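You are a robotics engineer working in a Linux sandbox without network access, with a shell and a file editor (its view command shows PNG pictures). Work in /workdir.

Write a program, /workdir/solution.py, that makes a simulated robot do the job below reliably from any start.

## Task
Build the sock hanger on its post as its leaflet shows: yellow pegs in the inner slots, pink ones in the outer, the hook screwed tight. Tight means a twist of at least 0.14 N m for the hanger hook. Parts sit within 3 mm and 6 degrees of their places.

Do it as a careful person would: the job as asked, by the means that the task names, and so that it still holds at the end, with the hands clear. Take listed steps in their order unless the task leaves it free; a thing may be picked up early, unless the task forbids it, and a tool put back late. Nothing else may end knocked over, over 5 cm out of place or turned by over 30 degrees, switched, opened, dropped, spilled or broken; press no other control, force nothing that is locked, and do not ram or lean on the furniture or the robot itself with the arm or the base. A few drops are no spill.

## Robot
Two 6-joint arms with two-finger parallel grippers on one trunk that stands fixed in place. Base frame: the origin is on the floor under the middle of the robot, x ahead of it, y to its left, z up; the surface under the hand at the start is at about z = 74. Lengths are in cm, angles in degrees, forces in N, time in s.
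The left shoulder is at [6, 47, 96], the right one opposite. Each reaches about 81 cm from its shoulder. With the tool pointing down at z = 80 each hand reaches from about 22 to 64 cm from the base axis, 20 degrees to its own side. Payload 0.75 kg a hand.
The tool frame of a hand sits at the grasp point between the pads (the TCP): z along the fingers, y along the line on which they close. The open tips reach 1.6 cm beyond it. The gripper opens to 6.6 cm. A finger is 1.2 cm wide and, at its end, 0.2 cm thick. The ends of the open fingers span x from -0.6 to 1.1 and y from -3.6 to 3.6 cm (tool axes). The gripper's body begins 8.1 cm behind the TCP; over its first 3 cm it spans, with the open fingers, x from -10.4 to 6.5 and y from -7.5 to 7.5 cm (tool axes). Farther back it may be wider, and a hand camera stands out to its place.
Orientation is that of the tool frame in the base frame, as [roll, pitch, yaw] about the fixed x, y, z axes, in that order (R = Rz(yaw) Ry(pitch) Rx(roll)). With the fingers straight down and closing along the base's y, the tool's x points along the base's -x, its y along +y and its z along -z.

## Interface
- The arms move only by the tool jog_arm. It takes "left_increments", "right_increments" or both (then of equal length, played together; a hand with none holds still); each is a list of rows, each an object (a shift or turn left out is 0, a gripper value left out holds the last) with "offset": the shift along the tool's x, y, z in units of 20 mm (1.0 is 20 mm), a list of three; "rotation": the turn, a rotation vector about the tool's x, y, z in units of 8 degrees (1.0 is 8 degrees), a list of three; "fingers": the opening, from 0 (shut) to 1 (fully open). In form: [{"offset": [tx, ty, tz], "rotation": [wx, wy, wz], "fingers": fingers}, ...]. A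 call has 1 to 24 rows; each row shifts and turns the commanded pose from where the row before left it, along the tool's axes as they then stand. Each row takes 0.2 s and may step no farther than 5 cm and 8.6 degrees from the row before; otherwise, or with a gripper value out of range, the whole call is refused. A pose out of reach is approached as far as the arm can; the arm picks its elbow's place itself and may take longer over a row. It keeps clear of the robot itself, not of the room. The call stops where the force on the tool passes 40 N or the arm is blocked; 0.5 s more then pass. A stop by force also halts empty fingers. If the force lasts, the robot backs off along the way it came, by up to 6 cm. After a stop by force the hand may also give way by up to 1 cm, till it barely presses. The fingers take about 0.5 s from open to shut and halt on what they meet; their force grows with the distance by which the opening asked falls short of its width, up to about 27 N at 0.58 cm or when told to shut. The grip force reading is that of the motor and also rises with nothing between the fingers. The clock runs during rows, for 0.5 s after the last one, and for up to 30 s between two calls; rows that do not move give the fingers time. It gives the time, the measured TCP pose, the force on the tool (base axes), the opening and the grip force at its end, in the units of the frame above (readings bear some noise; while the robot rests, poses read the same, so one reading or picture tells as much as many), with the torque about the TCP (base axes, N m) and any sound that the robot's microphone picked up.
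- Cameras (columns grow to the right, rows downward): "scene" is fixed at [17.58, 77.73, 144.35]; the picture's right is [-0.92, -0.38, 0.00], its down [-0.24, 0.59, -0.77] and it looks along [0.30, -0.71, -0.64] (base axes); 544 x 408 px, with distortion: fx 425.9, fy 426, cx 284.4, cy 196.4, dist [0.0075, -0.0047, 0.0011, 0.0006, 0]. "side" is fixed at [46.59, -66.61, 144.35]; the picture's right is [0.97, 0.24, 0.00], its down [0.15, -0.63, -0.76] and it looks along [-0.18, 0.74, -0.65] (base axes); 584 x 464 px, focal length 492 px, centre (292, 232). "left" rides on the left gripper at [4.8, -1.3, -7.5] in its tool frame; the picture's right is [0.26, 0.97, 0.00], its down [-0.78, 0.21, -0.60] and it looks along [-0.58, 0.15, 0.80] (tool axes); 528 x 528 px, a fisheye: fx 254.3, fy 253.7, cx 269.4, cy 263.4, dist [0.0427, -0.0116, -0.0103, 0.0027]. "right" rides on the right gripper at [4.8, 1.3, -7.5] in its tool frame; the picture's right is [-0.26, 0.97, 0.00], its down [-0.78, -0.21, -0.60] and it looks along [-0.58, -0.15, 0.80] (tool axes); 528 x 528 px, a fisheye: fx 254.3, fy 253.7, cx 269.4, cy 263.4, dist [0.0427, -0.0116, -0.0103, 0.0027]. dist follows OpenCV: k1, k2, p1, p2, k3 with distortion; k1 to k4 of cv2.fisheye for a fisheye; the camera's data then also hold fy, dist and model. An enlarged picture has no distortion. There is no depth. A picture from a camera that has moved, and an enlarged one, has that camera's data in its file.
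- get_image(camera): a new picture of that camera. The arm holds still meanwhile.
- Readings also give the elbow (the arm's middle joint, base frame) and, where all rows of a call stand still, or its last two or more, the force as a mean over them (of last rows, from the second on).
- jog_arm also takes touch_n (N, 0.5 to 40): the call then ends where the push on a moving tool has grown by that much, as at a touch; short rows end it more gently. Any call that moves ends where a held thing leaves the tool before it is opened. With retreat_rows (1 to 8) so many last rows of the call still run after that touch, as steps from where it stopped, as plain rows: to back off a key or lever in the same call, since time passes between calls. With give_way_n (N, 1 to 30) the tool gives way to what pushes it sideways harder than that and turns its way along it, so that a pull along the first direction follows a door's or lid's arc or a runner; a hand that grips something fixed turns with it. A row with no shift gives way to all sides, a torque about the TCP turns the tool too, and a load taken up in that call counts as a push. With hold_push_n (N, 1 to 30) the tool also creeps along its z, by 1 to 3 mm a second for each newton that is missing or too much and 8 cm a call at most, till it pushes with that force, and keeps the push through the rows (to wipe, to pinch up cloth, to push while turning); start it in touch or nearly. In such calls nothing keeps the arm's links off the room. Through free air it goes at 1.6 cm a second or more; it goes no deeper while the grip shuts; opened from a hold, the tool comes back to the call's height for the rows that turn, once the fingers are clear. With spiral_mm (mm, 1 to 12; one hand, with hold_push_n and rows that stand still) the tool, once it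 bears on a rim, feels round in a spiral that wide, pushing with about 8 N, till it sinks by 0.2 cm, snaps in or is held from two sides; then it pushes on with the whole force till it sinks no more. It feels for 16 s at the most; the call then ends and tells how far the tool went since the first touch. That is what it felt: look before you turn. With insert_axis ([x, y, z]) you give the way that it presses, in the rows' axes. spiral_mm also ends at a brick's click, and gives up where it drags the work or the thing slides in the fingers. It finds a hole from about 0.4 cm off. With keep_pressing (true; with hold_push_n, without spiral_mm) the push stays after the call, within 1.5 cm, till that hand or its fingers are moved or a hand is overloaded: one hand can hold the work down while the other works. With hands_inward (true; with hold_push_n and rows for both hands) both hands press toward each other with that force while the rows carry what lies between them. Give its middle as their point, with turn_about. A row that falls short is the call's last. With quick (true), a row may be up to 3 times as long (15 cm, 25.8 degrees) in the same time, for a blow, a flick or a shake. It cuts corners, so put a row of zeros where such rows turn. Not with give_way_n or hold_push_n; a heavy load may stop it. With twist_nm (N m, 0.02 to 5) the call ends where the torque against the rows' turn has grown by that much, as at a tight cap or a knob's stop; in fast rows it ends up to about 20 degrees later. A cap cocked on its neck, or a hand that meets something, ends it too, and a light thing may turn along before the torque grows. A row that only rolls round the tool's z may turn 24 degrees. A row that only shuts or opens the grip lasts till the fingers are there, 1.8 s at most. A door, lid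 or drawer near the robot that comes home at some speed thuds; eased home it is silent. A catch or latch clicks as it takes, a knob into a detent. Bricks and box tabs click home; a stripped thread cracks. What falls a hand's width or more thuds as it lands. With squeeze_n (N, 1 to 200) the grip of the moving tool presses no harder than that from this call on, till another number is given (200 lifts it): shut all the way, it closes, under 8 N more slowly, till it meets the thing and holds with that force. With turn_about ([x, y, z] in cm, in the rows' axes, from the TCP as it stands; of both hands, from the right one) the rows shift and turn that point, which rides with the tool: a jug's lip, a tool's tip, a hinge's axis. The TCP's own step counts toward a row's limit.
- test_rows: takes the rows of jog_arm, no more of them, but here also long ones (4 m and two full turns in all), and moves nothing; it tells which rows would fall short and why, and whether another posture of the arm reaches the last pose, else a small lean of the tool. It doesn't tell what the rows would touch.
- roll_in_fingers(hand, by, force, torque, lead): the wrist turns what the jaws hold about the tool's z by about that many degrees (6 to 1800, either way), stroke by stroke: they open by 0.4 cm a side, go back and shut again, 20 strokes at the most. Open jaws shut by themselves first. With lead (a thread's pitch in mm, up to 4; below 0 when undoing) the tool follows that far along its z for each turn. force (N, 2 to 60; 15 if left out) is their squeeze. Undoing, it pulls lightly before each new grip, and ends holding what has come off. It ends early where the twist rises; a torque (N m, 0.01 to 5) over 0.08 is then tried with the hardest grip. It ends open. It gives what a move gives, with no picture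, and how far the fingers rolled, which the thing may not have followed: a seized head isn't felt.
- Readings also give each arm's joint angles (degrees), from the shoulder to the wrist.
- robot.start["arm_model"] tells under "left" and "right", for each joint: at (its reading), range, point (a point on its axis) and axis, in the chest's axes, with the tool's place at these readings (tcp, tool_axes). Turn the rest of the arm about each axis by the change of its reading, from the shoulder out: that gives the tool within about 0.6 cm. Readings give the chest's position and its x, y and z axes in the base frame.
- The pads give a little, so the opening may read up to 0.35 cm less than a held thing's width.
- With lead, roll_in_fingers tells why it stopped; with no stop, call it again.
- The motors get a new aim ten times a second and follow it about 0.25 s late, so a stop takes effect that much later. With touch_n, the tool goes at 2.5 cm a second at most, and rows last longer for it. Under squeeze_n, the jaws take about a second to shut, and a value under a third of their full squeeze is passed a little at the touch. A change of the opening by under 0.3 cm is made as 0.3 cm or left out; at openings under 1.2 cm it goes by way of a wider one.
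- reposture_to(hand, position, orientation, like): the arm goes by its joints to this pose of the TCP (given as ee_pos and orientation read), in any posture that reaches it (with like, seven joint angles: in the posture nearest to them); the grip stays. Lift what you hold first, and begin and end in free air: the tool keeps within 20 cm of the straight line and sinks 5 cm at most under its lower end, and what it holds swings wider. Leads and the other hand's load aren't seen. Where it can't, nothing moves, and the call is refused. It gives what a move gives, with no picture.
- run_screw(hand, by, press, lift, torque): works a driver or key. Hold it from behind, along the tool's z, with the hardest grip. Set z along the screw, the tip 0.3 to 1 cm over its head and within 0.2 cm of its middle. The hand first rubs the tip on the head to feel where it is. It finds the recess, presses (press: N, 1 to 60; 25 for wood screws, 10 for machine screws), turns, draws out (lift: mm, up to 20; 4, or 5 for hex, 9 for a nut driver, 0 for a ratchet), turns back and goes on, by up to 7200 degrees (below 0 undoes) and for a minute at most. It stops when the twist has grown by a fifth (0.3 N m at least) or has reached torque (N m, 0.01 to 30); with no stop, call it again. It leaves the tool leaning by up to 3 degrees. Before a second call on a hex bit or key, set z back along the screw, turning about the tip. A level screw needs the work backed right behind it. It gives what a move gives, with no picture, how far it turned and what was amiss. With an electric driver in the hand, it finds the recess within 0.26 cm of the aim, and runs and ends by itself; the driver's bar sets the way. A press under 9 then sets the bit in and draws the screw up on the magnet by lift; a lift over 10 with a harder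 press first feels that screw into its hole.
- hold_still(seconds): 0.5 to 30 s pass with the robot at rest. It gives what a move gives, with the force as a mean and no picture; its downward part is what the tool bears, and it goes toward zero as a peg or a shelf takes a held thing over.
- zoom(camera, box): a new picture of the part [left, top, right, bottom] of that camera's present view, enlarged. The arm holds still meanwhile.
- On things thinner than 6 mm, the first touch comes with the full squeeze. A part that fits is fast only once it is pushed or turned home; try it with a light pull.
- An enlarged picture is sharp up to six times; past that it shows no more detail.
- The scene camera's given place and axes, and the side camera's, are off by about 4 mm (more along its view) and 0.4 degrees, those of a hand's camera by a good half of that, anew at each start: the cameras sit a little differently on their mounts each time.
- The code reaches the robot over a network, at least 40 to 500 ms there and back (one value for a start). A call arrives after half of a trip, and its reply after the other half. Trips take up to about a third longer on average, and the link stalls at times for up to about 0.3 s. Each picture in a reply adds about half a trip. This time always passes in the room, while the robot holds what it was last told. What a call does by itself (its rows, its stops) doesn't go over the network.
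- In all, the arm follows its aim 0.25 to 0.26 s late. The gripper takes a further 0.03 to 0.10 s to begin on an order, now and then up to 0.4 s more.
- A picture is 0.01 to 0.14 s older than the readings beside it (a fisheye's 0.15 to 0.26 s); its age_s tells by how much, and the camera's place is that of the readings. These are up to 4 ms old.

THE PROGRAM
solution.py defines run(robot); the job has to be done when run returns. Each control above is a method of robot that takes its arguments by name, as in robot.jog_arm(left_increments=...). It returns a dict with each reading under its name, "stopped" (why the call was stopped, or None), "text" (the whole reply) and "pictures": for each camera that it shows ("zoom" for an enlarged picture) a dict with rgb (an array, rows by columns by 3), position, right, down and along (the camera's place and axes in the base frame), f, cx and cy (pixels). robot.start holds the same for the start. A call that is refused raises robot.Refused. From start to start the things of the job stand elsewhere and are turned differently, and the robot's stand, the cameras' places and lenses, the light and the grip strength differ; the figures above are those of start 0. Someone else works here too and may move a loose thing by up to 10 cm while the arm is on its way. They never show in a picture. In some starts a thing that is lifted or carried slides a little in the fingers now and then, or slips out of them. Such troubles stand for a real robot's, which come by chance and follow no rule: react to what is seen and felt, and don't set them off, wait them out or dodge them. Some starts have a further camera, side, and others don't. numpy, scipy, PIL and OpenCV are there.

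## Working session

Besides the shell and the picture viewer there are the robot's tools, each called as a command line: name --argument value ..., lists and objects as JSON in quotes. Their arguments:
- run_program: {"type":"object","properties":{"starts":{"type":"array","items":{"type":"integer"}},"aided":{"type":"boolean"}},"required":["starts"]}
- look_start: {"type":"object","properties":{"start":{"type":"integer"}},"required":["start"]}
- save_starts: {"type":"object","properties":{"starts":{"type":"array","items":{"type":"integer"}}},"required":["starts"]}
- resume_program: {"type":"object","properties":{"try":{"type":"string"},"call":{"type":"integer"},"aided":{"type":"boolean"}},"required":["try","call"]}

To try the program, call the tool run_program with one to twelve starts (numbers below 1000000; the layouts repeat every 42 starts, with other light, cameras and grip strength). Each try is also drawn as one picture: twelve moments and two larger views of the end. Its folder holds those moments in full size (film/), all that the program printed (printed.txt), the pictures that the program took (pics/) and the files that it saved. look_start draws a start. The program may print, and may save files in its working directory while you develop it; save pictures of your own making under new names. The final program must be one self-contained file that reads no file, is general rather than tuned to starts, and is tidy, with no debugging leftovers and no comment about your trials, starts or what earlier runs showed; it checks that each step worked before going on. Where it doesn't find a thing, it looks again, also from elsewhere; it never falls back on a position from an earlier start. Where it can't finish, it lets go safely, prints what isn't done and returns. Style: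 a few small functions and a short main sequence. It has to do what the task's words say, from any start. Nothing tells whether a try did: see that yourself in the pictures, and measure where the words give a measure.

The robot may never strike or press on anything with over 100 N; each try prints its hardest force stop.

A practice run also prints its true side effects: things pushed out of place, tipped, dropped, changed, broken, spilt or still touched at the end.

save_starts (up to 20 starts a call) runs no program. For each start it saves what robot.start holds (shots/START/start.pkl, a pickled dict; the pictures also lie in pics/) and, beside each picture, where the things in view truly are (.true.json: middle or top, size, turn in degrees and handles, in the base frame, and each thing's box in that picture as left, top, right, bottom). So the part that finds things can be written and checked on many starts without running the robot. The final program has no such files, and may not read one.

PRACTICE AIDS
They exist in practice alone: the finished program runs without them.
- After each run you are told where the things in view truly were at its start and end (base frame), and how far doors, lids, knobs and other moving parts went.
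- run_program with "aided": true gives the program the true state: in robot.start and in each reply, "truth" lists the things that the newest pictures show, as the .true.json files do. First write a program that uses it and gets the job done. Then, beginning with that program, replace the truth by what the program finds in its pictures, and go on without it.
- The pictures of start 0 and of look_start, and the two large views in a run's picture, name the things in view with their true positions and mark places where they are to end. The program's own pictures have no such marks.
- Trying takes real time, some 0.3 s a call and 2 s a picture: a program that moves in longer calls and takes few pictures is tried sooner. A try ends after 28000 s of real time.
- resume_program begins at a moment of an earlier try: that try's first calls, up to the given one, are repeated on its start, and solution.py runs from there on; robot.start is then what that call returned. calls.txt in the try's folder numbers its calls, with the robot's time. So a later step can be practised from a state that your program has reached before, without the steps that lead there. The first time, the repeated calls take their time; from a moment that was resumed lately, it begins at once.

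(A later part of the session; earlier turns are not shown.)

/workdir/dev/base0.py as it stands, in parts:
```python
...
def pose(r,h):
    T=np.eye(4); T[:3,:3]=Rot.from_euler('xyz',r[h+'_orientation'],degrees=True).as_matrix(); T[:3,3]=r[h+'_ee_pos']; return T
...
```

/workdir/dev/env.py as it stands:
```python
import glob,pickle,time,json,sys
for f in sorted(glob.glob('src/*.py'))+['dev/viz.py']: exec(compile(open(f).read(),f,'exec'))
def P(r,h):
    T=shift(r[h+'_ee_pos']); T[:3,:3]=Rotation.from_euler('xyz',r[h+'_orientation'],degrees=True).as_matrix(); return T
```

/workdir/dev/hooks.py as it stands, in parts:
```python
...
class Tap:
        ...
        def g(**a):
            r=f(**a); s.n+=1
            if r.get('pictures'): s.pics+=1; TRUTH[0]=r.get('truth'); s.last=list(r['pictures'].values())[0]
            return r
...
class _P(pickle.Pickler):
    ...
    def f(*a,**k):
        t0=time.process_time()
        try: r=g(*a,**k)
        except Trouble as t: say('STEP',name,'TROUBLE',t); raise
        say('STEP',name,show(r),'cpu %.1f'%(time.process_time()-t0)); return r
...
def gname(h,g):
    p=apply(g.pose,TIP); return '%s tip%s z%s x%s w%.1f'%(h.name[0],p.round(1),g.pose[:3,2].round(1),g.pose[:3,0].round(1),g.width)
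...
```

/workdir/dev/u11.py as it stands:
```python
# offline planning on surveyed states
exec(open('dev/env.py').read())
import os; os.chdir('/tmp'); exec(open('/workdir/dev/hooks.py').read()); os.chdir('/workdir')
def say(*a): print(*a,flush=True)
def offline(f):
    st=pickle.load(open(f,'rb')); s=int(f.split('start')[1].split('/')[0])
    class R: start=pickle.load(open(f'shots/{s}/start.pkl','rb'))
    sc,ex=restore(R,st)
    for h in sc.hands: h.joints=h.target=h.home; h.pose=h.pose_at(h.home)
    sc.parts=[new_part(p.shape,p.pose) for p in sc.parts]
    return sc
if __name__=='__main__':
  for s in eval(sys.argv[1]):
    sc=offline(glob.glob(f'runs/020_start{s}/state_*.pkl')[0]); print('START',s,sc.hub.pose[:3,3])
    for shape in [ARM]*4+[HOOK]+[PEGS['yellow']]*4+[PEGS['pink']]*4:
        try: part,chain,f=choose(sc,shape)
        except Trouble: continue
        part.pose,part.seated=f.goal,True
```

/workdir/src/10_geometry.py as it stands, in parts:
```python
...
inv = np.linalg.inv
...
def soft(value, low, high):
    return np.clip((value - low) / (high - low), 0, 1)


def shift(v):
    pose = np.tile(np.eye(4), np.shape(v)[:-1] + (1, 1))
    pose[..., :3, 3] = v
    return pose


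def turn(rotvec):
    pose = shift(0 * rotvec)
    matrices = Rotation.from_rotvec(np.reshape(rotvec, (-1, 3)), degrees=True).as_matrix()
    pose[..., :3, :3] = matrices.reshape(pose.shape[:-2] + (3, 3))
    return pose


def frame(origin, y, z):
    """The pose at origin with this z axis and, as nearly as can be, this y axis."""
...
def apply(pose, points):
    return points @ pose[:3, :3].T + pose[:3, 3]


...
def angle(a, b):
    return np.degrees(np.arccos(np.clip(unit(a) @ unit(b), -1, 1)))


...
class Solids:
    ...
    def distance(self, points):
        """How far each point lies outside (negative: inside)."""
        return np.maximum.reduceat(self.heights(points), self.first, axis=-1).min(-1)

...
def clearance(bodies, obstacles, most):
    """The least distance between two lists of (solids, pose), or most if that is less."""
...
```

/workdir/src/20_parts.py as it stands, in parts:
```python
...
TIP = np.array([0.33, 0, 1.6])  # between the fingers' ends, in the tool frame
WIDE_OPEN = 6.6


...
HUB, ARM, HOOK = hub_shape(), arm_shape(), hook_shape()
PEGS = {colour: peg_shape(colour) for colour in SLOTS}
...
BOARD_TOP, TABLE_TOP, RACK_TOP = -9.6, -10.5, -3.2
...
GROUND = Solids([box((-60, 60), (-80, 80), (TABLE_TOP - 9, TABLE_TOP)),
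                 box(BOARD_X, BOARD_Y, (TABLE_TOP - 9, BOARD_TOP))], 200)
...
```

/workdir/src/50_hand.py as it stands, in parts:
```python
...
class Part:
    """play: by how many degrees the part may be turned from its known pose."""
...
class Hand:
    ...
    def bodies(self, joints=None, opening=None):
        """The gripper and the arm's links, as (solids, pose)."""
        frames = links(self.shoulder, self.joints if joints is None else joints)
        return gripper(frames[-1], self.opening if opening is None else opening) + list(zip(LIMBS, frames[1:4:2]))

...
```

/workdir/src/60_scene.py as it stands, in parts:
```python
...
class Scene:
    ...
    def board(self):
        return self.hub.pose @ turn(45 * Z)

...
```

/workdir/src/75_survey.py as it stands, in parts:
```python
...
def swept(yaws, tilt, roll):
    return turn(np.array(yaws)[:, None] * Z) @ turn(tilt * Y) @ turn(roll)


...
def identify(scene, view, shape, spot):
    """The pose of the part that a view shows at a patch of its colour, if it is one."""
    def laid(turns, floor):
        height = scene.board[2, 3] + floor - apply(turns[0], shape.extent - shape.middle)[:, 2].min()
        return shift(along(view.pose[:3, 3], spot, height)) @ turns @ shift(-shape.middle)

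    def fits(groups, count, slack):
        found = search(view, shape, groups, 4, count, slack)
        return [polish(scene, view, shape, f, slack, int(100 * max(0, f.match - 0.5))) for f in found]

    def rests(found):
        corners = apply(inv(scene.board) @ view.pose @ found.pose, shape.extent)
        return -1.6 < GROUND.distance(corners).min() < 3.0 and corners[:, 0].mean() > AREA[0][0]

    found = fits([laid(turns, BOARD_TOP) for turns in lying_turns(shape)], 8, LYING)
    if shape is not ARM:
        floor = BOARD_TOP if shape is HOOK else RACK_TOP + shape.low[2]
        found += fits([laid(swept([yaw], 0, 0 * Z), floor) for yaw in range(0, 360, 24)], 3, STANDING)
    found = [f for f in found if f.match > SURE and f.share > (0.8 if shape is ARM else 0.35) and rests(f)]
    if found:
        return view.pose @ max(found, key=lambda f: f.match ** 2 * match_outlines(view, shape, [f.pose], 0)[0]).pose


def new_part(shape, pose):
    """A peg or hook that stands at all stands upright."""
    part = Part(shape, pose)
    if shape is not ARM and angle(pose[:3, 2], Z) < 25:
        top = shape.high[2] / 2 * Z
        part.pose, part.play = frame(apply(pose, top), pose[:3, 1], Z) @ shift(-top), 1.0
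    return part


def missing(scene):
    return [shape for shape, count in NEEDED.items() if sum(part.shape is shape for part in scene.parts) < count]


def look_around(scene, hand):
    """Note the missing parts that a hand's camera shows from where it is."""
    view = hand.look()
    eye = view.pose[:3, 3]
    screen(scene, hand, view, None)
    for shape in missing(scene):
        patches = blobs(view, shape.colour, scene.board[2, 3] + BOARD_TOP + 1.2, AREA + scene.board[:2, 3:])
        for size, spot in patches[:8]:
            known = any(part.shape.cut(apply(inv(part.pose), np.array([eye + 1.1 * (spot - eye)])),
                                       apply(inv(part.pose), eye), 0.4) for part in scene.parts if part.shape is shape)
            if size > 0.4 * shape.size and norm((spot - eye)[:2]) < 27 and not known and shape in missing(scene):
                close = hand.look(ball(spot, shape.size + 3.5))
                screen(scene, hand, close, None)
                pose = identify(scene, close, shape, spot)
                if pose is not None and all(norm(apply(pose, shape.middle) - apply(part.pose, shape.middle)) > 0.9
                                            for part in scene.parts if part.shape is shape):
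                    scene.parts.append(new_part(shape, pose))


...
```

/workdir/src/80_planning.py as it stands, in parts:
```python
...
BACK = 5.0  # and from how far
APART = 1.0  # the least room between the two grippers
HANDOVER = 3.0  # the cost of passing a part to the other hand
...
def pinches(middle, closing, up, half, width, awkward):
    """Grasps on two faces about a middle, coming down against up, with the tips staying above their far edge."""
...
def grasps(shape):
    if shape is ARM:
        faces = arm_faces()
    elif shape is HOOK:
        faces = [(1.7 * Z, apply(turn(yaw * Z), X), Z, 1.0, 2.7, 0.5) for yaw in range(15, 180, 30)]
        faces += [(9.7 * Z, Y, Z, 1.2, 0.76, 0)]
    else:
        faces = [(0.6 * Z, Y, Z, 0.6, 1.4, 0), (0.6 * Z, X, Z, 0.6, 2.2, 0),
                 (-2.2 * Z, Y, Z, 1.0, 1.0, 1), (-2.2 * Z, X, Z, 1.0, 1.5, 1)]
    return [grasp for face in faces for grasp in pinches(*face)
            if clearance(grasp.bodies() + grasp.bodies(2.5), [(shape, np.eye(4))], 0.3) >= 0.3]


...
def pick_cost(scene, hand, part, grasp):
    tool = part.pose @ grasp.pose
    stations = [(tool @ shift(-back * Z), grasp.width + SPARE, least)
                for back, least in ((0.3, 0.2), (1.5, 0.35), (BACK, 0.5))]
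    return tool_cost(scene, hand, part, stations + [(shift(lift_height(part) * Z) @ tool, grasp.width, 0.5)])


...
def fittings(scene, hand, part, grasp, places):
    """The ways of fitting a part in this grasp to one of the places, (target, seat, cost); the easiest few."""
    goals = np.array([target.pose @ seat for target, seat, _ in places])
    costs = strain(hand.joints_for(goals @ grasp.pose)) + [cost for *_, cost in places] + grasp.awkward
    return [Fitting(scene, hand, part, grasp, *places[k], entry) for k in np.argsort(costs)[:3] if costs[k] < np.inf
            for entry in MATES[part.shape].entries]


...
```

```bash
cd /workdir; cat > dev/u12.py <<'E'
__name__='x'; exec(open('dev/u11.py').read())
G=grasps(PEGS['pink']); print(len(G),len(grasps(ARM)),len(grasps(HOOK)))
from types import SimpleNamespace as NS
H=NS(name='x')
head=[g for g in G if apply(g.pose,TIP)[2]>-1 and g.pose[2,2]<-0.6]; body=[g for g in G if apply(g.pose,TIP)[2]<-1]
for b in body:
    c=[(min(clearance(h.bodies(a),b.bodies(k),2) for a,k in ((0,0),(0,2.5),(2.5,0))),h) for h in head]; c.sort(key=lambda x:-x[0])
    print(gname(H,b),'n>1:',sum(x[0]>=1 for x in c),'best %.2f'%c[0][0],gname(H,c[0][1]))
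E
python dev/u12.py | sed 's/  */ /g; s/\[ /[/g; s/ \]/]/g'
```

```text
104 275 90
x tip[0.4 0. -2.2] z[1. 0. -0.] x[-0. 0. -1.] w1.0 n>1: 21 best 1.62 x tip[-0.1 0. 0.4] z[-0.5 0. -0.9] x[-0.9 0. 0.5] w1.4
x tip[0.4 0. -2.2] z[1. 0. -0.] x[0. 0. 1.] w1.0 n>1: 25 best 1.83 x tip[-0.1 0. 0.3] z[-0.3 0. -1.] x[-1. 0. 0.3] w1.4
x tip[0.4 0. -2.3] z[1. 0. -0.3] x[-0.3 0. -1.] w1.0 n>1: 6 best 1.40 x tip[-0. 0. 0.6] z[-0.7 0. -0.7] x[-0.7 0. 0.7] w1.4
x tip[0.4 0. -2.3] z[1. 0. -0.3] x[0.3 0. 1.] w1.0 n>1: 17 best 1.69 x tip[-0.1 0. 0.4] z[-0.5 0. -0.9] x[-0.9 0. 0.5] w1.4
x tip[0.4 0. -2.4] z[0.9 0. -0.5] x[-0.5 0. -0.9] w1.0 n>1: 0 best 0.95 x tip[-0. 0. 0.6] z[-0.7 0. -0.7] x[-0.7 0. 0.7] w1.4
x tip[0.4 0. -2.4] z[0.9 0. -0.5] x[0.5 0. 0.9] w1.0 n>1: 6 best 1.38 x tip[-0. 0. 0.6] z[-0.7 0. -0.7] x[-0.7 0. 0.7] w1.4
x tip[0.4 0. -2.6] z[0.7 0. -0.7] x[-0.7 0. -0.7] w1.0 n>1: 0 best 0.21 x tip[-0. 0. 0.6] z[-0.7 0. -0.7] x[0.7 0. -0.7] w1.4
x tip[0.4 0. -2.6] z[0.7 0. -0.7] x[0.7 0. 0.7] w1.0 n>1: 0 best 0.80 x tip[-0. 0. 0.6] z[-0.7 0. -0.7] x[-0.7 0. 0.7] w1.4
x tip[0.3 0. -2.8] z[0.5 0. -0.9] x[-0.9 0. -0.5] w1.0 n>1: 0 best -0.42 x tip[-0. 0. 0.6] z[-0.7 0. -0.7] x[-0.7 0. 0.7] w1.4
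x tip[0.3 0. -2.8] z[0.5 0. -0.9] x[0.9 0. 0.5] w1.0 n>1: 0 best 0.15 x tip[-0. 0. 0.6] z[-0.7 0. -0.7] x[0.7 0. -0.7] w1.4
x tip[0.2 0. -2.9] z[0.3 0. -1.] x[-1. 0. -0.3] w1.0 n>1: 0 best -0.91 x tip[-0. 0. 0.6] z[-0.7 0. -0.7] x[0.7 0. -0.7] w1.4
x tip[0.2 0. -2.9] z[0.3 0. -1.] x[1. 0. 0.3] w1.0 n>1: 0 best -0.24 x tip[-0. 0. 0.6] z[-0.7 0. -0.7] x[-0.7 0. 0.7] w1.4
x tip[0. 0. -3.] z[0. 0. -1.] x[-1. 0. 0.] w1.0 n>1: 0 best -0.65 x tip[0. -0.1 0.3] z[0. -0.3 -1.] x[0. 1. -0.3] w2.2
x tip[0. 0. -3.] z[0. 0. -1.] x[1. 0. 0.] w1.0 n>1: 0 best -0.65 x tip[0. -0.1 0.3] z[0. -0.3 -1.] x[0. 1. -0.3] w2.2
x tip[-0.2 0. -2.9] z[-0.3 0. -1.] x[-1. 0. 0.3] w1.0 n>1: 0 best -0.24 x tip[0. 0. 0.6] z[0.7 0. -0.7] x[0.7 0. 0.7] w1.4
x tip[-0.2 0. -2.9] z[-0.3 0. -1.] x[1. 0. -0.3] w1.0 n>1: 0 best -0.91 x tip[0. 0. 0.6] z[0.7 0. -0.7] x[-0.7 0. -0.7] w1.4
x tip[-0.3 0. -2.8] z[-0.5 0. -0.9] x[-0.9 0. 0.5] w1.0 n>1: 0 best 0.15 x tip[0. 0. 0.6] z[0.7 0. -0.7] x[-0.7 0. -0.7] w1.4
x tip[-0.3 0. -2.8] z[-0.5 0. -0.9] x[0.9 0. -0.5] w1.0 n>1: 0 best -0.42 x tip[0. 0. 0.6] z[0.7 0. -0.7] x[0.7 0. 0.7] w1.4
x tip[-0.4 0. -2.6] z[-0.7 0. -0.7] x[-0.7 0. 0.7] w1.0 n>1: 0 best 0.80 x tip[0. 0. 0.6] z[0.7 0. -0.7] x[-0.7 0. -0.7] w1.4
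x tip[-0.4 0. -2.6] z[-0.7 0. -0.7] x[0.7 0. -0.7] w1.0 n>1: 0 best 0.21 x tip[0. 0. 0.6] z[0.7 0. -0.7] x[-0.7 0. -0.7] w1.4
x tip[-0.4 0. -2.4] z[-0.9 0. -0.5] x[-0.5 0. 0.9] w1.0 n>1: 6 best 1.38 x tip[0. 0. 0.6] z[0.7 0. -0.7] x[-0.7 0. -0.7] w1.4
x tip[-0.4 0. -2.4] z[-0.9 0. -0.5] x[0.5 0. -0.9] w1.0 n>1: 0 best 0.95 x tip[0. 0. 0.6] z[0.7 0. -0.7] x[-0.7 0. -0.7] w1.4
x tip[-0.4 0. -2.3] z[-1. 0. -0.3] x[-0.3 0. 1.] w1.0 n>1: 17 best 1.69 x tip[0.1 0. 0.4] z[0.5 0. -0.9] x[0.9 0. 0.5] w1.4
x tip[-0.4 0. -2.3] z[-1. 0. -0.3] x[0.3 0. -1.] w1.0 n>1: 6 best 1.40 x tip[0. 0. 0.6] z[0.7 0. -0.7] x[0.7 0. 0.7] w1.4
x tip[-0.4 0. -2.2] z[-1. 0. -0.] x[-0. 0. 1.] w1.0 n>1: 25 best 1.83 x tip[0.1 0. 0.3] z[0.3 0. -1.] x[-1. 0. -0.3] w1.4
x tip[-0.4 0. -2.2] z[-1. 0. -0.] x[0. 0. -1.] w1.0 n>1: 21 best 1.62 x tip[0.1 0. 0.4] z[0.5 0. -0.9] x[-0.9 0. -0.5] w1.4
x tip[0. -0.4 -2.2] z[0. -1. -0.] x[0. 0. -1.] w1.5 n>1: 23 best 1.62 x tip[0. 0.1 0.4] z[0. 0.5 -0.9] x[0. 0.9 0.5] w2.2
x tip[0. -0.4 -2.2] z[0. -1. -0.] x[0. -0. 1.] w1.5 n>1: 25 best 1.83 x tip[0. 0.1 0.3] z[0. 0.3 -1.] x[0. 1. 0.3] w2.2
x tip[0. -0.4 -2.3] z[0. -1. -0.3] x[0. 0.3 -1.] w1.5 n>1: 6 best 1.41 x tip[0. 0. 0.6] z[0. 0.7 -0.7] x[0. 0.7 0.7] w2.2
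x tip[0. -0.4 -2.3] z[0. -1. -0.3] x[0. -0.3 1.] w1.5 n>1: 19 best 1.69 x tip[0. 0.1 0.4] z[0. 0.5 -0.9] x[0. 0.9 0.5] w2.2
x tip[0. -0.4 -2.4] z[0. -0.9 -0.5] x[0. 0.5 -0.9] w1.5 n>1: 0 best 0.95 x tip[0. 0. 0.6] z[0. 0.7 -0.7] x[0. 0.7 0.7] w2.2
x tip[0. -0.4 -2.4] z[0. -0.9 -0.5] x[0. -0.5 0.9] w1.5 n>1: 6 best 1.37 x tip[0. 0. 0.6] z[0. 0.7 -0.7] x[0. 0.7 0.7] w2.2
x tip[0. -0.4 -2.6] z[0. -0.7 -0.7] x[0. 0.7 -0.7] w1.5 n>1: 0 best 0.21 x tip[0. 0. 0.6] z[0. 0.7 -0.7] x[0. -0.7 -0.7] w2.2
x tip[0. -0.4 -2.6] z[0. -0.7 -0.7] x[0. -0.7 0.7] w1.5 n>1: 0 best 0.80 x tip[0. 0. 0.6] z[0. 0.7 -0.7] x[0. 0.7 0.7] w2.2
x tip[0. -0.3 -2.8] z[0. -0.5 -0.9] x[0. 0.9 -0.5] w1.5 n>1: 0 best -0.42 x tip[0. 0. 0.6] z[0. 0.7 -0.7] x[0. 0.7 0.7] w2.2
x tip[0. -0.3 -2.8] z[0. -0.5 -0.9] x[0. -0.9 0.5] w1.5 n>1: 0 best 0.06 x tip[0. 0. 0.6] z[0. 0.7 -0.7] x[0. -0.7 -0.7] w2.2
x tip[0. -0.2 -2.9] z[0. -0.3 -1.] x[0. 1. -0.3] w1.5 n>1: 0 best -0.94 x tip[0. 0. 0.6] z[0. 0.7 -0.7] x[0. -0.7 -0.7] w2.2
x tip[0. -0.2 -2.9] z[0. -0.3 -1.] x[0. -1. 0.3] w1.5 n>1: 0 best -0.26 x tip[0. 0. 0.6] z[0. 0.7 -0.7] x[0. 0.7 0.7] w2.2
x tip[0. 0. -3.] z[0. 0. -1.] x[0. 1. 0.] w1.5 n>1: 0 best -0.93 x tip[0. 0. 0.2] z[0. 0. -1.] x[-1. 0. 0.] w1.4
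x tip[0. 0. -3.] z[0. 0. -1.] x[0. -1. 0.] w1.5 n>1: 0 best -0.93 x tip[0. 0. 0.2] z[0. 0. -1.] x[-1. 0. 0.] w1.4
x tip[0. 0.2 -2.9] z[0. 0.3 -1.] x[0. 1. 0.3] w1.5 n>1: 0 best -0.26 x tip[0. -0. 0.6] z[0. -0.7 -0.7] x[0. -0.7 0.7] w2.2
x tip[0. 0.2 -2.9] z[0. 0.3 -1.] x[0. -1. -0.3] w1.5 n>1: 0 best -0.94 x tip[0. -0. 0.6] z[0. -0.7 -0.7] x[0. 0.7 -0.7] w2.2
x tip[0. 0.3 -2.8] z[0. 0.5 -0.9] x[0. 0.9 0.5] w1.5 n>1: 0 best 0.06 x tip[0. -0. 0.6] z[0. -0.7 -0.7] x[0. 0.7 -0.7] w2.2
x tip[0. 0.3 -2.8] z[0. 0.5 -0.9] x[0. -0.9 -0.5] w1.5 n>1: 0 best -0.42 x tip[0. -0. 0.6] z[0. -0.7 -0.7] x[0. -0.7 0.7] w2.2
x tip[0. 0.4 -2.6] z[0. 0.7 -0.7] x[0. 0.7 0.7] w1.5 n>1: 0 best 0.80 x tip[0. -0. 0.6] z[0. -0.7 -0.7] x[0. 0.7 -0.7] w2.2
x tip[0. 0.4 -2.6] z[0. 0.7 -0.7] x[0. -0.7 -0.7] w1.5 n>1: 0 best 0.21 x tip[0. -0. 0.6] z[0. -0.7 -0.7] x[0. 0.7 -0.7] w2.2
x tip[0. 0.4 -2.4] z[0. 0.9 -0.5] x[0. 0.5 0.9] w1.5 n>1: 6 best 1.37 x tip[0. -0. 0.6] z[0. -0.7 -0.7] x[0. -0.7 0.7] w2.2
x tip[0. 0.4 -2.4] z[0. 0.9 -0.5] x[0. -0.5 -0.9] w1.5 n>1: 0 best 0.95 x tip[0. -0. 0.6] z[0. -0.7 -0.7] x[0. 0.7 -0.7] w2.2
x tip[0. 0.4 -2.3] z[0. 1. -0.3] x[0. 0.3 1.] w1.5 n>1: 19 best 1.69 x tip[0. -0.1 0.4] z[0. -0.5 -0.9] x[0. -0.9 0.5] w2.2
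x tip[0. 0.4 -2.3] z[0. 1. -0.3] x[0. -0.3 -1.] w1.5 n>1: 6 best 1.41 x tip[0. -0. 0.6] z[0. -0.7 -0.7] x[0. -0.7 0.7] w2.2
x tip[0. 0.4 -2.2] z[0. 1. -0.] x[0. 0. 1.] w1.5 n>1: 25 best 1.83 x tip[0. -0.1 0.3] z[0. -0.3 -1.] x[0. 1. -0.3] w2.2
x tip[0. 0.4 -2.2] z[0. 1. -0.] x[0. -0. -1.] w1.5 n>1: 23 best 1.62 x tip[0. -0.1 0.4] z[0. -0.5 -0.9] x[0. 0.9 -0.5] w2.2
```

```bash
cd /workdir; cat > dev/u13.py <<'E'
__name__='x'; exec(open('dev/u11.py').read())
import collections
shape=PEGS['pink']; G=grasps(shape)
def tag(g):
    lean=round(angle(g.pose[:3,2],-Z)); return '%s%s%d%s'%('H' if apply(g.pose,TIP)[2]>-1 else 'B','X' if abs(g.pose[0,1])>0.5 else 'Y',lean,'u' if g.pose[2,0]>0.01 else 'd' if g.pose[2,0]<-0.01 else '')
for s in eval(sys.argv[1]):
    sc=offline(glob.glob(f'runs/020_start{s}/state_*.pkl')[0]); print('START',s,sc.hub.pose[:3,3]); L,R=sc.hands
    arms=[p for p in sc.parts if p.shape is ARM]
    for k,a in enumerate(arms): a.pose,a.seated=sc.hub.pose@turn(90*k*Z),True
    h=[p for p in sc.parts if p.shape is HOOK][0]; h.pose,h.seated=sc.hub.pose@shift(Z),True
    pegs=[p for p in sc.parts if p.shape is shape]
    for p in pegs[:2]: print('  pick',p.pose[:2,3].round(),sorted({tag(g) for g in G if pick_cost(sc,R,p,g)<9}))
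    for k in (1,2):
      for r in (7.8,13.2):
        pl=[(arms[k],shift([r,0,1])@turn(y*Z),0) for y in (0,180)]
        for hand in (L,R):
            ok=sorted({tag(g) for g in G if min([f.cost for f in fittings(sc,hand,pegs[0],g,pl)],default=np.inf)<9 and (tag(g)[0]=='B')==(hand is L) and (hand is R or angle(g.pose[:3,2],-Z)>25)})
            if ok: print('  k',k,r,hand.name,' '.join(ok))
E
python dev/u13.py "[0,1,3,8,9,10]" | sed "s/  */ /g; s/\[ /[/g; s/ \]/]/g; s/'//g"
```

```text
START 0 [39.64 6. 84.52]
 pick [47. -20.] [HX0, HX15d, HX15u, HX30d, HX30u, HX45u, HY0, HY15d, HY15u, HY30d, HY30u, HY45d, HY45u, HY60u]
 pick [39. -15.] [HX0, HX15d, HX15u, HX30d, HX30u, HY0, HY15d, HY15u, HY30d, HY30u, HY45d, HY45u]
 k 1 7.8 left BX30d BY30d BY30u BY45d BY45u BY60d BY60u
 k 1 13.2 left BX30d BX30u BX60d BX60u BX75u BY30d BY30u BY45d BY45u
 k 2 7.8 left BX30d BX30u BX45d BX45u BX60d BX60u BX75d BX75u BY30d BY30u
 k 2 7.8 right HX30d HX30u HX45d HX45u HX60d HX60u HX75d HX90d
 k 2 13.2 left BX30d BX30u BX45d BX45u BX60d BX60u BX75d BX75u BX90d
 k 2 13.2 right HX30d HX30u HX45d HX45u HX60d HX60u HX75d
START 1 [45.44 10.88 84.57]
 pick [53. -15.] []
 pick [45. -10.] [HX0, HX15d, HX15u, HY0, HY15d, HY15u]
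 k 1 7.8 left BX30d BX30u BX60d BX60u BX75u BY30d
 k 1 13.2 left BX30d BX30u BX45d BX45u BX60d BX60u BX75d BX75u
 k 2 7.8 left BX30d BX30u BX45d BX45u BX60d BX60u BX75d BX75u BY30d
 k 2 7.8 right HX45d HX45u HX60d HX60u HX75d HX75u HX90d HX90u
 k 2 13.2 left BX30d BX30u BX45d BX45u BX60d BX60u BX75d BX75u BX90d
 k 2 13.2 right HX60d HX60u HX75d HX90d HX90u
START 3 [45.12 0.45 84.44]
 pick [53. -26.] []
 pick [44. -31.] [HX0, HX15d, HX15u, HX30d, HX30u, HX45d, HX45u, HX60d, HX60u, HY0, HY15d, HY15u, HY30d, HY30u, HY45d, HY45u, HY60d, HY60u, HY75d, HY75u]
 k 1 7.8 left BX30d BX60u
 k 1 13.2 left BX30d BX30u BX60d BX60u BX75u
 k 2 7.8 left BX30d BX30u BX45d BX45u BX60d BX60u BX75d BX75u BY30d BY30u BY60u
 k 2 7.8 right HX15d HX15u HX30d HX30u HX45d HX45u HX60d HX60u HX75d HX75u HX90d HX90u
 k 2 13.2 left BX30d BX30u BX45d BX45u BX60d BX60u BX75d BX75u BX90d BY30d BY30u BY60u
 k 2 13.2 right HX30d HX30u HX45d HX45u HX60d HX60u HX75d HX90d HX90u
START 8 [54.85 -4.24 84.57]
 pick [62. -30.] [HX15d, HX15u, HX30d, HX30u, HX45d, HX45u, HY15d, HY15u, HY30d, HY30u, HY45d, HY45u, HY60u]
 pick [62. -40.] []
 k 1 7.8 left BX45d BX45u BX75d BX75u
 k 1 13.2 left BX45d BX45u BX75d BX75u BX90d
 k 2 7.8 left BY30d
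 k 2 7.8 right HX30d HX45d
 k 2 13.2 left BY30d
 k 2 13.2 right HX30d HX30u HX45d HX45u HX75d HX75u HX90u
START 9 [50.41 11.53 84.51]
 pick [58. -14.] []
 pick [50. -9.] []
 k 1 7.8 left BX30d BX30u BX45d BX45u BX60d BX60u BX75d BX75u
 k 1 13.2 left BX30d BX30u BX45d BX45u BX60d BX60u BX75d BX75u BX90d
 k 2 7.8 left BX30d BX30u BX45d BX45u BX60d BX60u BX75d BX75u BY30d BY30u BY60u BY75u
 k 2 7.8 right HX60d HX60u HX75d HX75u HX90d HX90u
 k 2 13.2 left BX30d BX30u BX45d BX45u BX60d BX60u BX75d BX75u BX90d BY30d BY30u BY60u BY75u
 k 2 13.2 right HX60d HX60u HX75d HX75u
START 10 [54.66 1.03 84.4]
 pick [62. -25.] []
 pick [54. -30.] [HX0, HX15d, HX15u, HX30d, HX30u, HX45d, HX45u, HX60d, HX60u, HY0, HY15d, HY15u, HY30d, HY30u, HY45d, HY45u, HY60d, HY60u, HY75d, HY75u]
 k 1 7.8 left BX30d BX30u BX45d BX45u BX75d BX75u
 k 1 13.2 left BX30d BX30u BX45d BX45u BX60d BX60u BX75d BX75u BX90d
 k 2 7.8 left BY30d
 k 2 7.8 right HX30d HX45d HX75d HX75u HX90u
 k 2 13.2 left BX30d BX30u BX45d BX45u BX60d BX60u BY30d
 k 2 13.2 right HX30u HX45d HX45u HX75d HX75u HX90d HX90u
```

```bash
cd /workdir; python - <<'E'
def sub(f,a,b):
    s=open(f).read(); assert s.count(a)==1,(f,a,s.count(a)); open(f,'w').write(s.replace(a,b))
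f='src/75_survey.py'
s=open(f).read(); i=s.index('def new_part('); j=s.index('def missing(')
s=s[:i]+'''def stands(shape, pose):
    return shape is not ARM and angle(pose[:3, 2], Z) < 25


def new_part(scene, shape, pose):
    """A part set on what bears it. A peg or hook that stands at all stands upright, the peg in a rack."""
    part = Part(shape, pose)
    if stands(shape, pose):
        part.pose, part.play = frame(pose[:3, 3], pose[:3, 1], Z), 1.0
        if shape is not HOOK:
            part.pose[2, 3] = scene.board[2, 3] + RACK_TOP
    sunk = GROUND.distance(apply(inv(scene.board) @ part.pose, shape.extent)).min()
    part.pose = shift(max(-sunk, 0) * Z) @ part.pose
    return part


'''+s[j:]
s=s.replace("new_part(shape, pose))","new_part(scene, shape, pose))")
s=s.replace("""        found += fits([laid(swept([yaw]""","""        found = [f for f in found if not stands(shape, view.pose @ f.pose)]
        found += fits([laid(swept([yaw]""")
open(f,'w').write(s)
f='src/80_planning.py'
sub(f,'''    return [grasp for face in faces for grasp in pinches(*face)
            if clearance(grasp.bodies() + grasp.bodies(2.5), [(shape, np.eye(4))], 0.3) >= 0.3]
''','''    found = [grasp for face in faces for grasp in pinches(*face)
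             if clearance(grasp.bodies() + grasp.bodies(2.5), [(shape, np.eye(4))], 0.3) >= 0.3]
    for grasp in found:
        slant = angle(apply(grasp.pose, CAMERA) - shape.low[2] * Z, Z)
        grasp.awkward += 3 * soft(slant, 60, 85) + (shape is not ARM) * 4 * soft(slant, 18, 5)
    return found
''')
sub(f,"(-2.2 * Z, Y, Z, 1.0, 1.0, 1), (-2.2 * Z, X, Z, 1.0, 1.5, 1)]","(-2.5 * Z, Y, Z, 0.7, 1.0, 1), (-2.5 * Z, X, Z, 0.7, 1.5, 1)]")
sub(f,"APART = 1.0 ","APART = 0.9 ")
sub('src/20_parts.py',"WIDE_OPEN = 6.6\n","CAMERA = np.array([4.8, 0, -7.5])  # about where it rides\nWIDE_OPEN = 6.6\n")
sub('dev/u11.py',"new_part(p.shape","new_part(sc,p.shape")
E
(python dev/u11.py "[3,10]" > /tmp/o1 &  python dev/u11.py "[1,8]" > /tmp/o2; wait); cat /tmp/o1 /tmp/o2 | sed 's/  */ /g; s/\[ /[/g; s/ \]/]/g; s/STEP choose //; s/entry.*cpu/cpu/; s/PEGS//; s/\. / /g'
```

```text
START 3 [45.12 0.45 84.44]
ARM [41.8 17.7 75.5] | l tip[2.6 0 0.4] z[0.5 0 -0.9] x[-0.9 0 -0.5] w2.2 | cost 0.7 seat [50.8 -5.4 83.9] cpu 1.2
ARM [58.7 23.8 75.5] | l tip[2.6 0 0.3] z[-0.3 0 -1.] x[1 0 -0.3] w2.2 | cost 1.4 seat [39.4 6.3 83.9] cpu 0.7
ARM [48.5 29.7 76.8] | l tip[13.3 0 0.6] z[-0.7 0 -0.7] x[0.7 0 -0.7] w2.2 > r tip[2.6 0 0.3] z[-0.3 0 -1.] x[1 0 -0.3] w2.2 | cost 0.4 seat [39.3 -5.3 83.9] cpu 0.8
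ARM [37.4 34.5 76.7] | l tip[10.5 0 0.3] z[-0.3 0 -1.] x[-1 0 0.3] w2.2 > r tip[2.6 0 0.4] z[0.5 0 -0.9] x[-0.9 0 -0.5] w2.2 | cost 2.1 seat [50.9 6.2 83.9] cpu 0.4
HOOK [32 -21.6 77.5] | r tip[0.4 0 9.7] z[1 0 -0.] x[-0 0 -1.] w0.8 | cost 2.2 seat [45.1 0.4 90.5] cpu 10.2
['yellow'] [52.7 -20.6 78.9] | r tip[0 -0.1 0.3] z[0 -0.3 -1.] x[0 1 -0.3] w2.2 | cost 0.1 seat [39.6 -5 83.1] cpu 4.0
['yellow'] [44.4 -25.6 78.9] | r tip[0 -0.1 0.3] z[0 -0.3 -1.] x[0 1 -0.3] w2.2 | cost 0.1 seat [50.6 -5.1 83.1] cpu 2.5
['yellow'] [52.4 -30.7 78.9] | r tip[0 -0.1 0.4] z[0 -0.5 -0.9] x[0 0.9 -0.5] w2.2 | cost 0.2 seat [39.6 6 83.1] cpu 2.4
['yellow'] [44.6 -36.1 78.9] | r tip[0 0.1 0.3] z[0 0.3 -1.] x[0 1 0.3] w2.2 > l tip[0 -0.1 -2.6] z[0 -0.9 -0.5] x[0 -0.5 0.9] w1.5 | cost 3.8 seat [50.7 5.9 83.1] cpu 0.5
['pink'] [44.5 -20.6 78.9] | r tip[0.1 0 0.3] z[0.3 0 -1.] x[-1 0 -0.3] w1.4 | cost 0.1 seat [35.7 -8.8 83.1] cpu 5.4
['pink'] [52.6 -25.7 78.9] | r tip[0 -0.1 0.3] z[0 -0.3 -1.] x[0 1 -0.3] w2.2 | cost 0.2 seat [54.4 -9 83.1] cpu 3.2
['pink'] [44.4 -30.6 78.9] | r tip[0 -0.1 0.4] z[0 -0.5 -0.9] x[0 0.9 -0.5] w2.2 | cost 0.2 seat [35.9 9.9 83.1] cpu 3.0
['pink'] [52.5 -36 78.9] | r tip[0 -0.1 0.3] z[0 -0.3 -1.] x[0 1 -0.3] w2.2 > l tip[0 0.1 -2.6] z[0 0.9 -0.5] x[0 0.5 0.9] w1.5 | cost 2.9 seat [54.5 9.7 83.1] cpu 0.7
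START 10 [54.66 1.03 84.4]
ARM [47.5 11.9 75.5] | l tip[2.6 0 0.4] z[-0.5 0 -0.9] x[0.9 0 -0.5] w2.2 | cost 1.7 seat [48.9 6.8 83.9] cpu 0.6
ARM [54.7 27.1 76.6] | l tip[13.3 0 0.6] z[-0.9 0 -0.5] x[-0.5 0 0.9] w2.2 > r tip[2.6 0 0.4] z[-0.5 0 -0.9] x[0.9 0 -0.5] w2.2 | cost 0.7 seat [48.9 -4.7 83.9] cpu 0.5
ARM [42.3 40.4 76.1] | l tip[4.8 0.4 0.5] z[-0.7 0.7 0.] x[-0.7 -0.7 0.] w1.0 > r tip[3.3 0 0.6] z[0.7 0 -0.7] x[-0.7 0 -0.7] w2.2 | cost 4.4 seat [60.4 6.8 83.9] cpu 0.5
TROUBLE no arm can be brought to its place
HOOK [41.7 -23.9 77.5] | r tip[0.4 0 9.5] z[0.9 0 -0.5] x[-0.5 0 -0.9] w0.8 | cost 1.0 seat [54.7 1 90.5] cpu 8.1
['yellow'] [62.6 -19.7 78.9] | r tip[0 -0.1 0.4] z[0 -0.5 -0.9] x[0 0.9 -0.5] w2.2 | cost 1.0 seat [49.1 6.5 83.1] cpu 0.8
['yellow'] [54.4 -24.7 78.9] | r tip[0.1 0 0.3] z[0.3 0 -1.] x[-1 0 -0.3] w1.4 | cost 0.1 seat [49.2 -4.5 83.1] cpu 0.6
['yellow'] [62.2 -30 78.9] | r tip[0 -0.1 0.3] z[0 -0.3 -1.] x[0 1 -0.3] w2.2 > l tip[0 0.1 -2.5] z[0 1 -0.3] x[0 0.3 1.] w1.5 | cost 3.8 seat [60.2 6.6 83.1] cpu 0.4
START 1 [45.44 10.88 84.57]
ARM [34.6 18.7 76.6] | l tip[2.6 0 0.2] z[0 0 -1.] x[1 0 0.] w2.2 | cost 0.3 seat [39.6 5.1 84.1] cpu 2.2
ARM [56.6 19.7 75.7] | l tip[2.6 0 0.3] z[0.3 0 -1.] x[-1 0 -0.3] w2.2 | cost 0.4 seat [51.2 5.1 84.1] cpu 1.1
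ARM [60.3 41.8 75.7] | l tip[2.6 0 0.2] z[0 0 -1.] x[1 0 0.] w2.2 | cost 1.3 seat [51.2 16.6 84.1] cpu 1.0
ARM [40.2 50.1 76.7] | l tip[2.6 0 0.6] z[-0.5 0 0.9] x[0.9 0 0.5] w2.2 > r tip[10.1 0 0.5] z[-1 0 0.] x[-0 -1 0.] w1.0 > l tip[2.6 0 0.2] z[0 0 -1.] x[1 0 0.] w2.2 | cost 1.3 seat [39.7 16.7 84.1] cpu 0.8
HOOK [30.8 -13 77.6] | r tip[-0.4 0 9.5] z[-0.9 0 -0.5] x[0.5 0 -0.9] w0.8 | cost 1.0 seat [45.4 10.9 90.6] cpu 8.3
['yellow'] [53.3 -10 79.1] | r tip[0.1 0 0.4] z[0.5 0 -0.9] x[-0.9 0 -0.5] w1.4 | cost 0.2 seat [39.9 5.4 83.3] cpu 4.0
['yellow'] [45.2 -15 79.1] | r tip[0 -0 0.6] z[0 -0.7 -0.7] x[0 0.7 -0.7] w2.2 | cost 0.7 seat [39.9 16.4 83.3] cpu 3.4
['yellow'] [53.1 -20.1 79.1] | r tip[0 -0.1 0.4] z[0 -0.5 -0.9] x[0 0.9 -0.5] w2.2 | cost 1.2 seat [50.9 5.3 83.3] cpu 1.3
['yellow'] [45.3 -25.3 79.1] | r tip[0 0.1 0.3] z[0 0.3 -1.] x[0 1 0.3] w2.2 > l tip[0 -0.1 -2.6] z[0 -0.9 -0.5] x[0 -0.5 0.9] w1.5 | cost 2.4 seat [51 16.4 83.3] cpu 1.3
['pink'] [45.1 -10 79.1] | r tip[0.1 0 0.3] z[0.3 0 -1.] x[-1 0 -0.3] w1.4 | cost 0.1 seat [36.1 1.6 83.3] cpu 4.4
['pink'] [53.4 -15 79.1] | r tip[0 -0.1 0.4] z[0 -0.5 -0.9] x[0 0.9 -0.5] w2.2 | cost 1.0 seat [54.7 1.5 83.3] cpu 3.2
['pink'] [45.1 -20.2 79.1] | r tip[0 0.1 0.6] z[0 -0.9 -0.5] x[0 -0.5 0.9] w2.2 | cost 1.0 seat [36.1 20.2 83.3] cpu 3.1
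['pink'] [53.1 -25.1 79.1] | r tip[0 -0.1 0.3] z[0 -0.3 -1.] x[0 1 -0.3] w2.2 > l tip[0 0.1 -2.6] z[0 0.9 -0.5] x[0 0.5 0.9] w1.5 | cost 2.5 seat [54.8 20.2 83.3] cpu 1.3
START 8 [54.85 -4.24 84.57]
ARM [49 7.9 75.7] | l tip[2.6 0 0.4] z[0.5 0 -0.9] x[-0.9 0 -0.5] w2.2 > r tip[10.6 0 0.5] z[-1 0 -0.] x[0 0 -1.] w2.2 > l tip[2.6 0 0.4] z[-0.5 0 -0.9] x[0.9 0 -0.5] w2.2 | cost 1.8 seat [49.1 1.6 84.1] cpu 0.6
ARM [54.8 35.3 75.5] | l tip[5.4 0 0.4] z[-0.5 0 -0.9] x[-0.9 0 0.5] w2.2 > r tip[3.3 0 0.6] z[0.7 0 -0.7] x[-0.7 0 -0.7] w2.2 | cost 3.5 seat [60.7 1.5 84.1] cpu 0.7
TROUBLE no arm can be brought to its place
TROUBLE no arm can be brought to its place
HOOK [38.9 -27.9 77.6] | r tip[0.4 0 9.3] z[0.7 0 -0.7] x[-0.7 0 -0.7] w0.8 | cost 0.6 seat [54.9 -4.2 90.6] cpu 7.6
['yellow'] [62.2 -25 79.1] | r tip[0 -0.1 0.4] z[0 -0.5 -0.9] x[0 0.9 -0.5] w2.2 | cost 0.2 seat [49.4 1.3 83.3] cpu 0.5
['yellow'] [54.1 -30 79.1] | r tip[0 0 0.2] z[0 0 -1.] x[-1 0 0.] w1.4 > l tip[0 0.1 -2.5] z[0 1 -0.3] x[0 0.3 1.] w1.5 | cost 4.0 seat [60.4 1.2 83.3] cpu 0.4Traceback (most recent call last):
  File "/workdir/dev/u11.py", line 16, in <module>
    try: part,chain,f=choose(sc,shape)
                      ~~~~~~^^^^^^^^^^
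  File "<string>", line 89, in f
  File "src/90_job.py", line 26, in choose
    if found := plan(scene, part, free_places(scene, shape)):
                ~~~~^^^^^^^^^^^^^^^^^^^^^^^^^^^^^^^^^^^^^^^^
  File "src/80_planning.py", line 120, in plan
    easiest = min(fittings(scene, hand, part, grasp, places), key=lambda f: f.cost, default=None)
                  ~~~~~~~~^^^^^^^^^^^^^^^^^^^^^^^^^^^^^^^^^^
  File "src/80_planning.py", line 105, in fittings
    costs = strain(hand.joints_for(goals @ grasp.pose)) + [cost for *_, cost in places] + grasp.awkward
                                   ~~~~~~^~~~~~~~~~~~
ValueError: matmul: Input operand 1 has a mismatch in its core dimension 0, with gufunc signature (n?,k),(k,m?)->(n?,m?) (size 4 is different from 0)
Traceback (most recent call last):
  File "/workdir/dev/u11.py", line 16, in <module>
    try: part,chain,f=choose(sc,shape)
                      ~~~~~~^^^^^^^^^^
  File "<string>", line 89, in f
  File "src/90_job.py", line 26, in choose
    if found := plan(scene, part, free_places(scene, shape)):
                ~~~~^^^^^^^^^^^^^^^^^^^^^^^^^^^^^^^^^^^^^^^^
  File "src/80_planning.py", line 120, in plan
    easiest = min(fittings(scene, hand, part, grasp, places), key=lambda f: f.cost, default=None)
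                  ~~~~~~~~^^^^^^^^^^^^^^^^^^^^^^^^^^^^^^^^^^
  File "src/80_planning.py", line 105, in fittings
    costs = strain(hand.joints_for(goals @ grasp.pose)) + [cost for *_, cost in places] + grasp.awkward
                                   ~~~~~~^~~~~~~~~~~~
ValueError: matmul: Input operand 1 has a mismatch in its core dimension 0, with gufunc signature (n?,k),(k,m?)->(n?,m?) (size 4 is different from 0)
```

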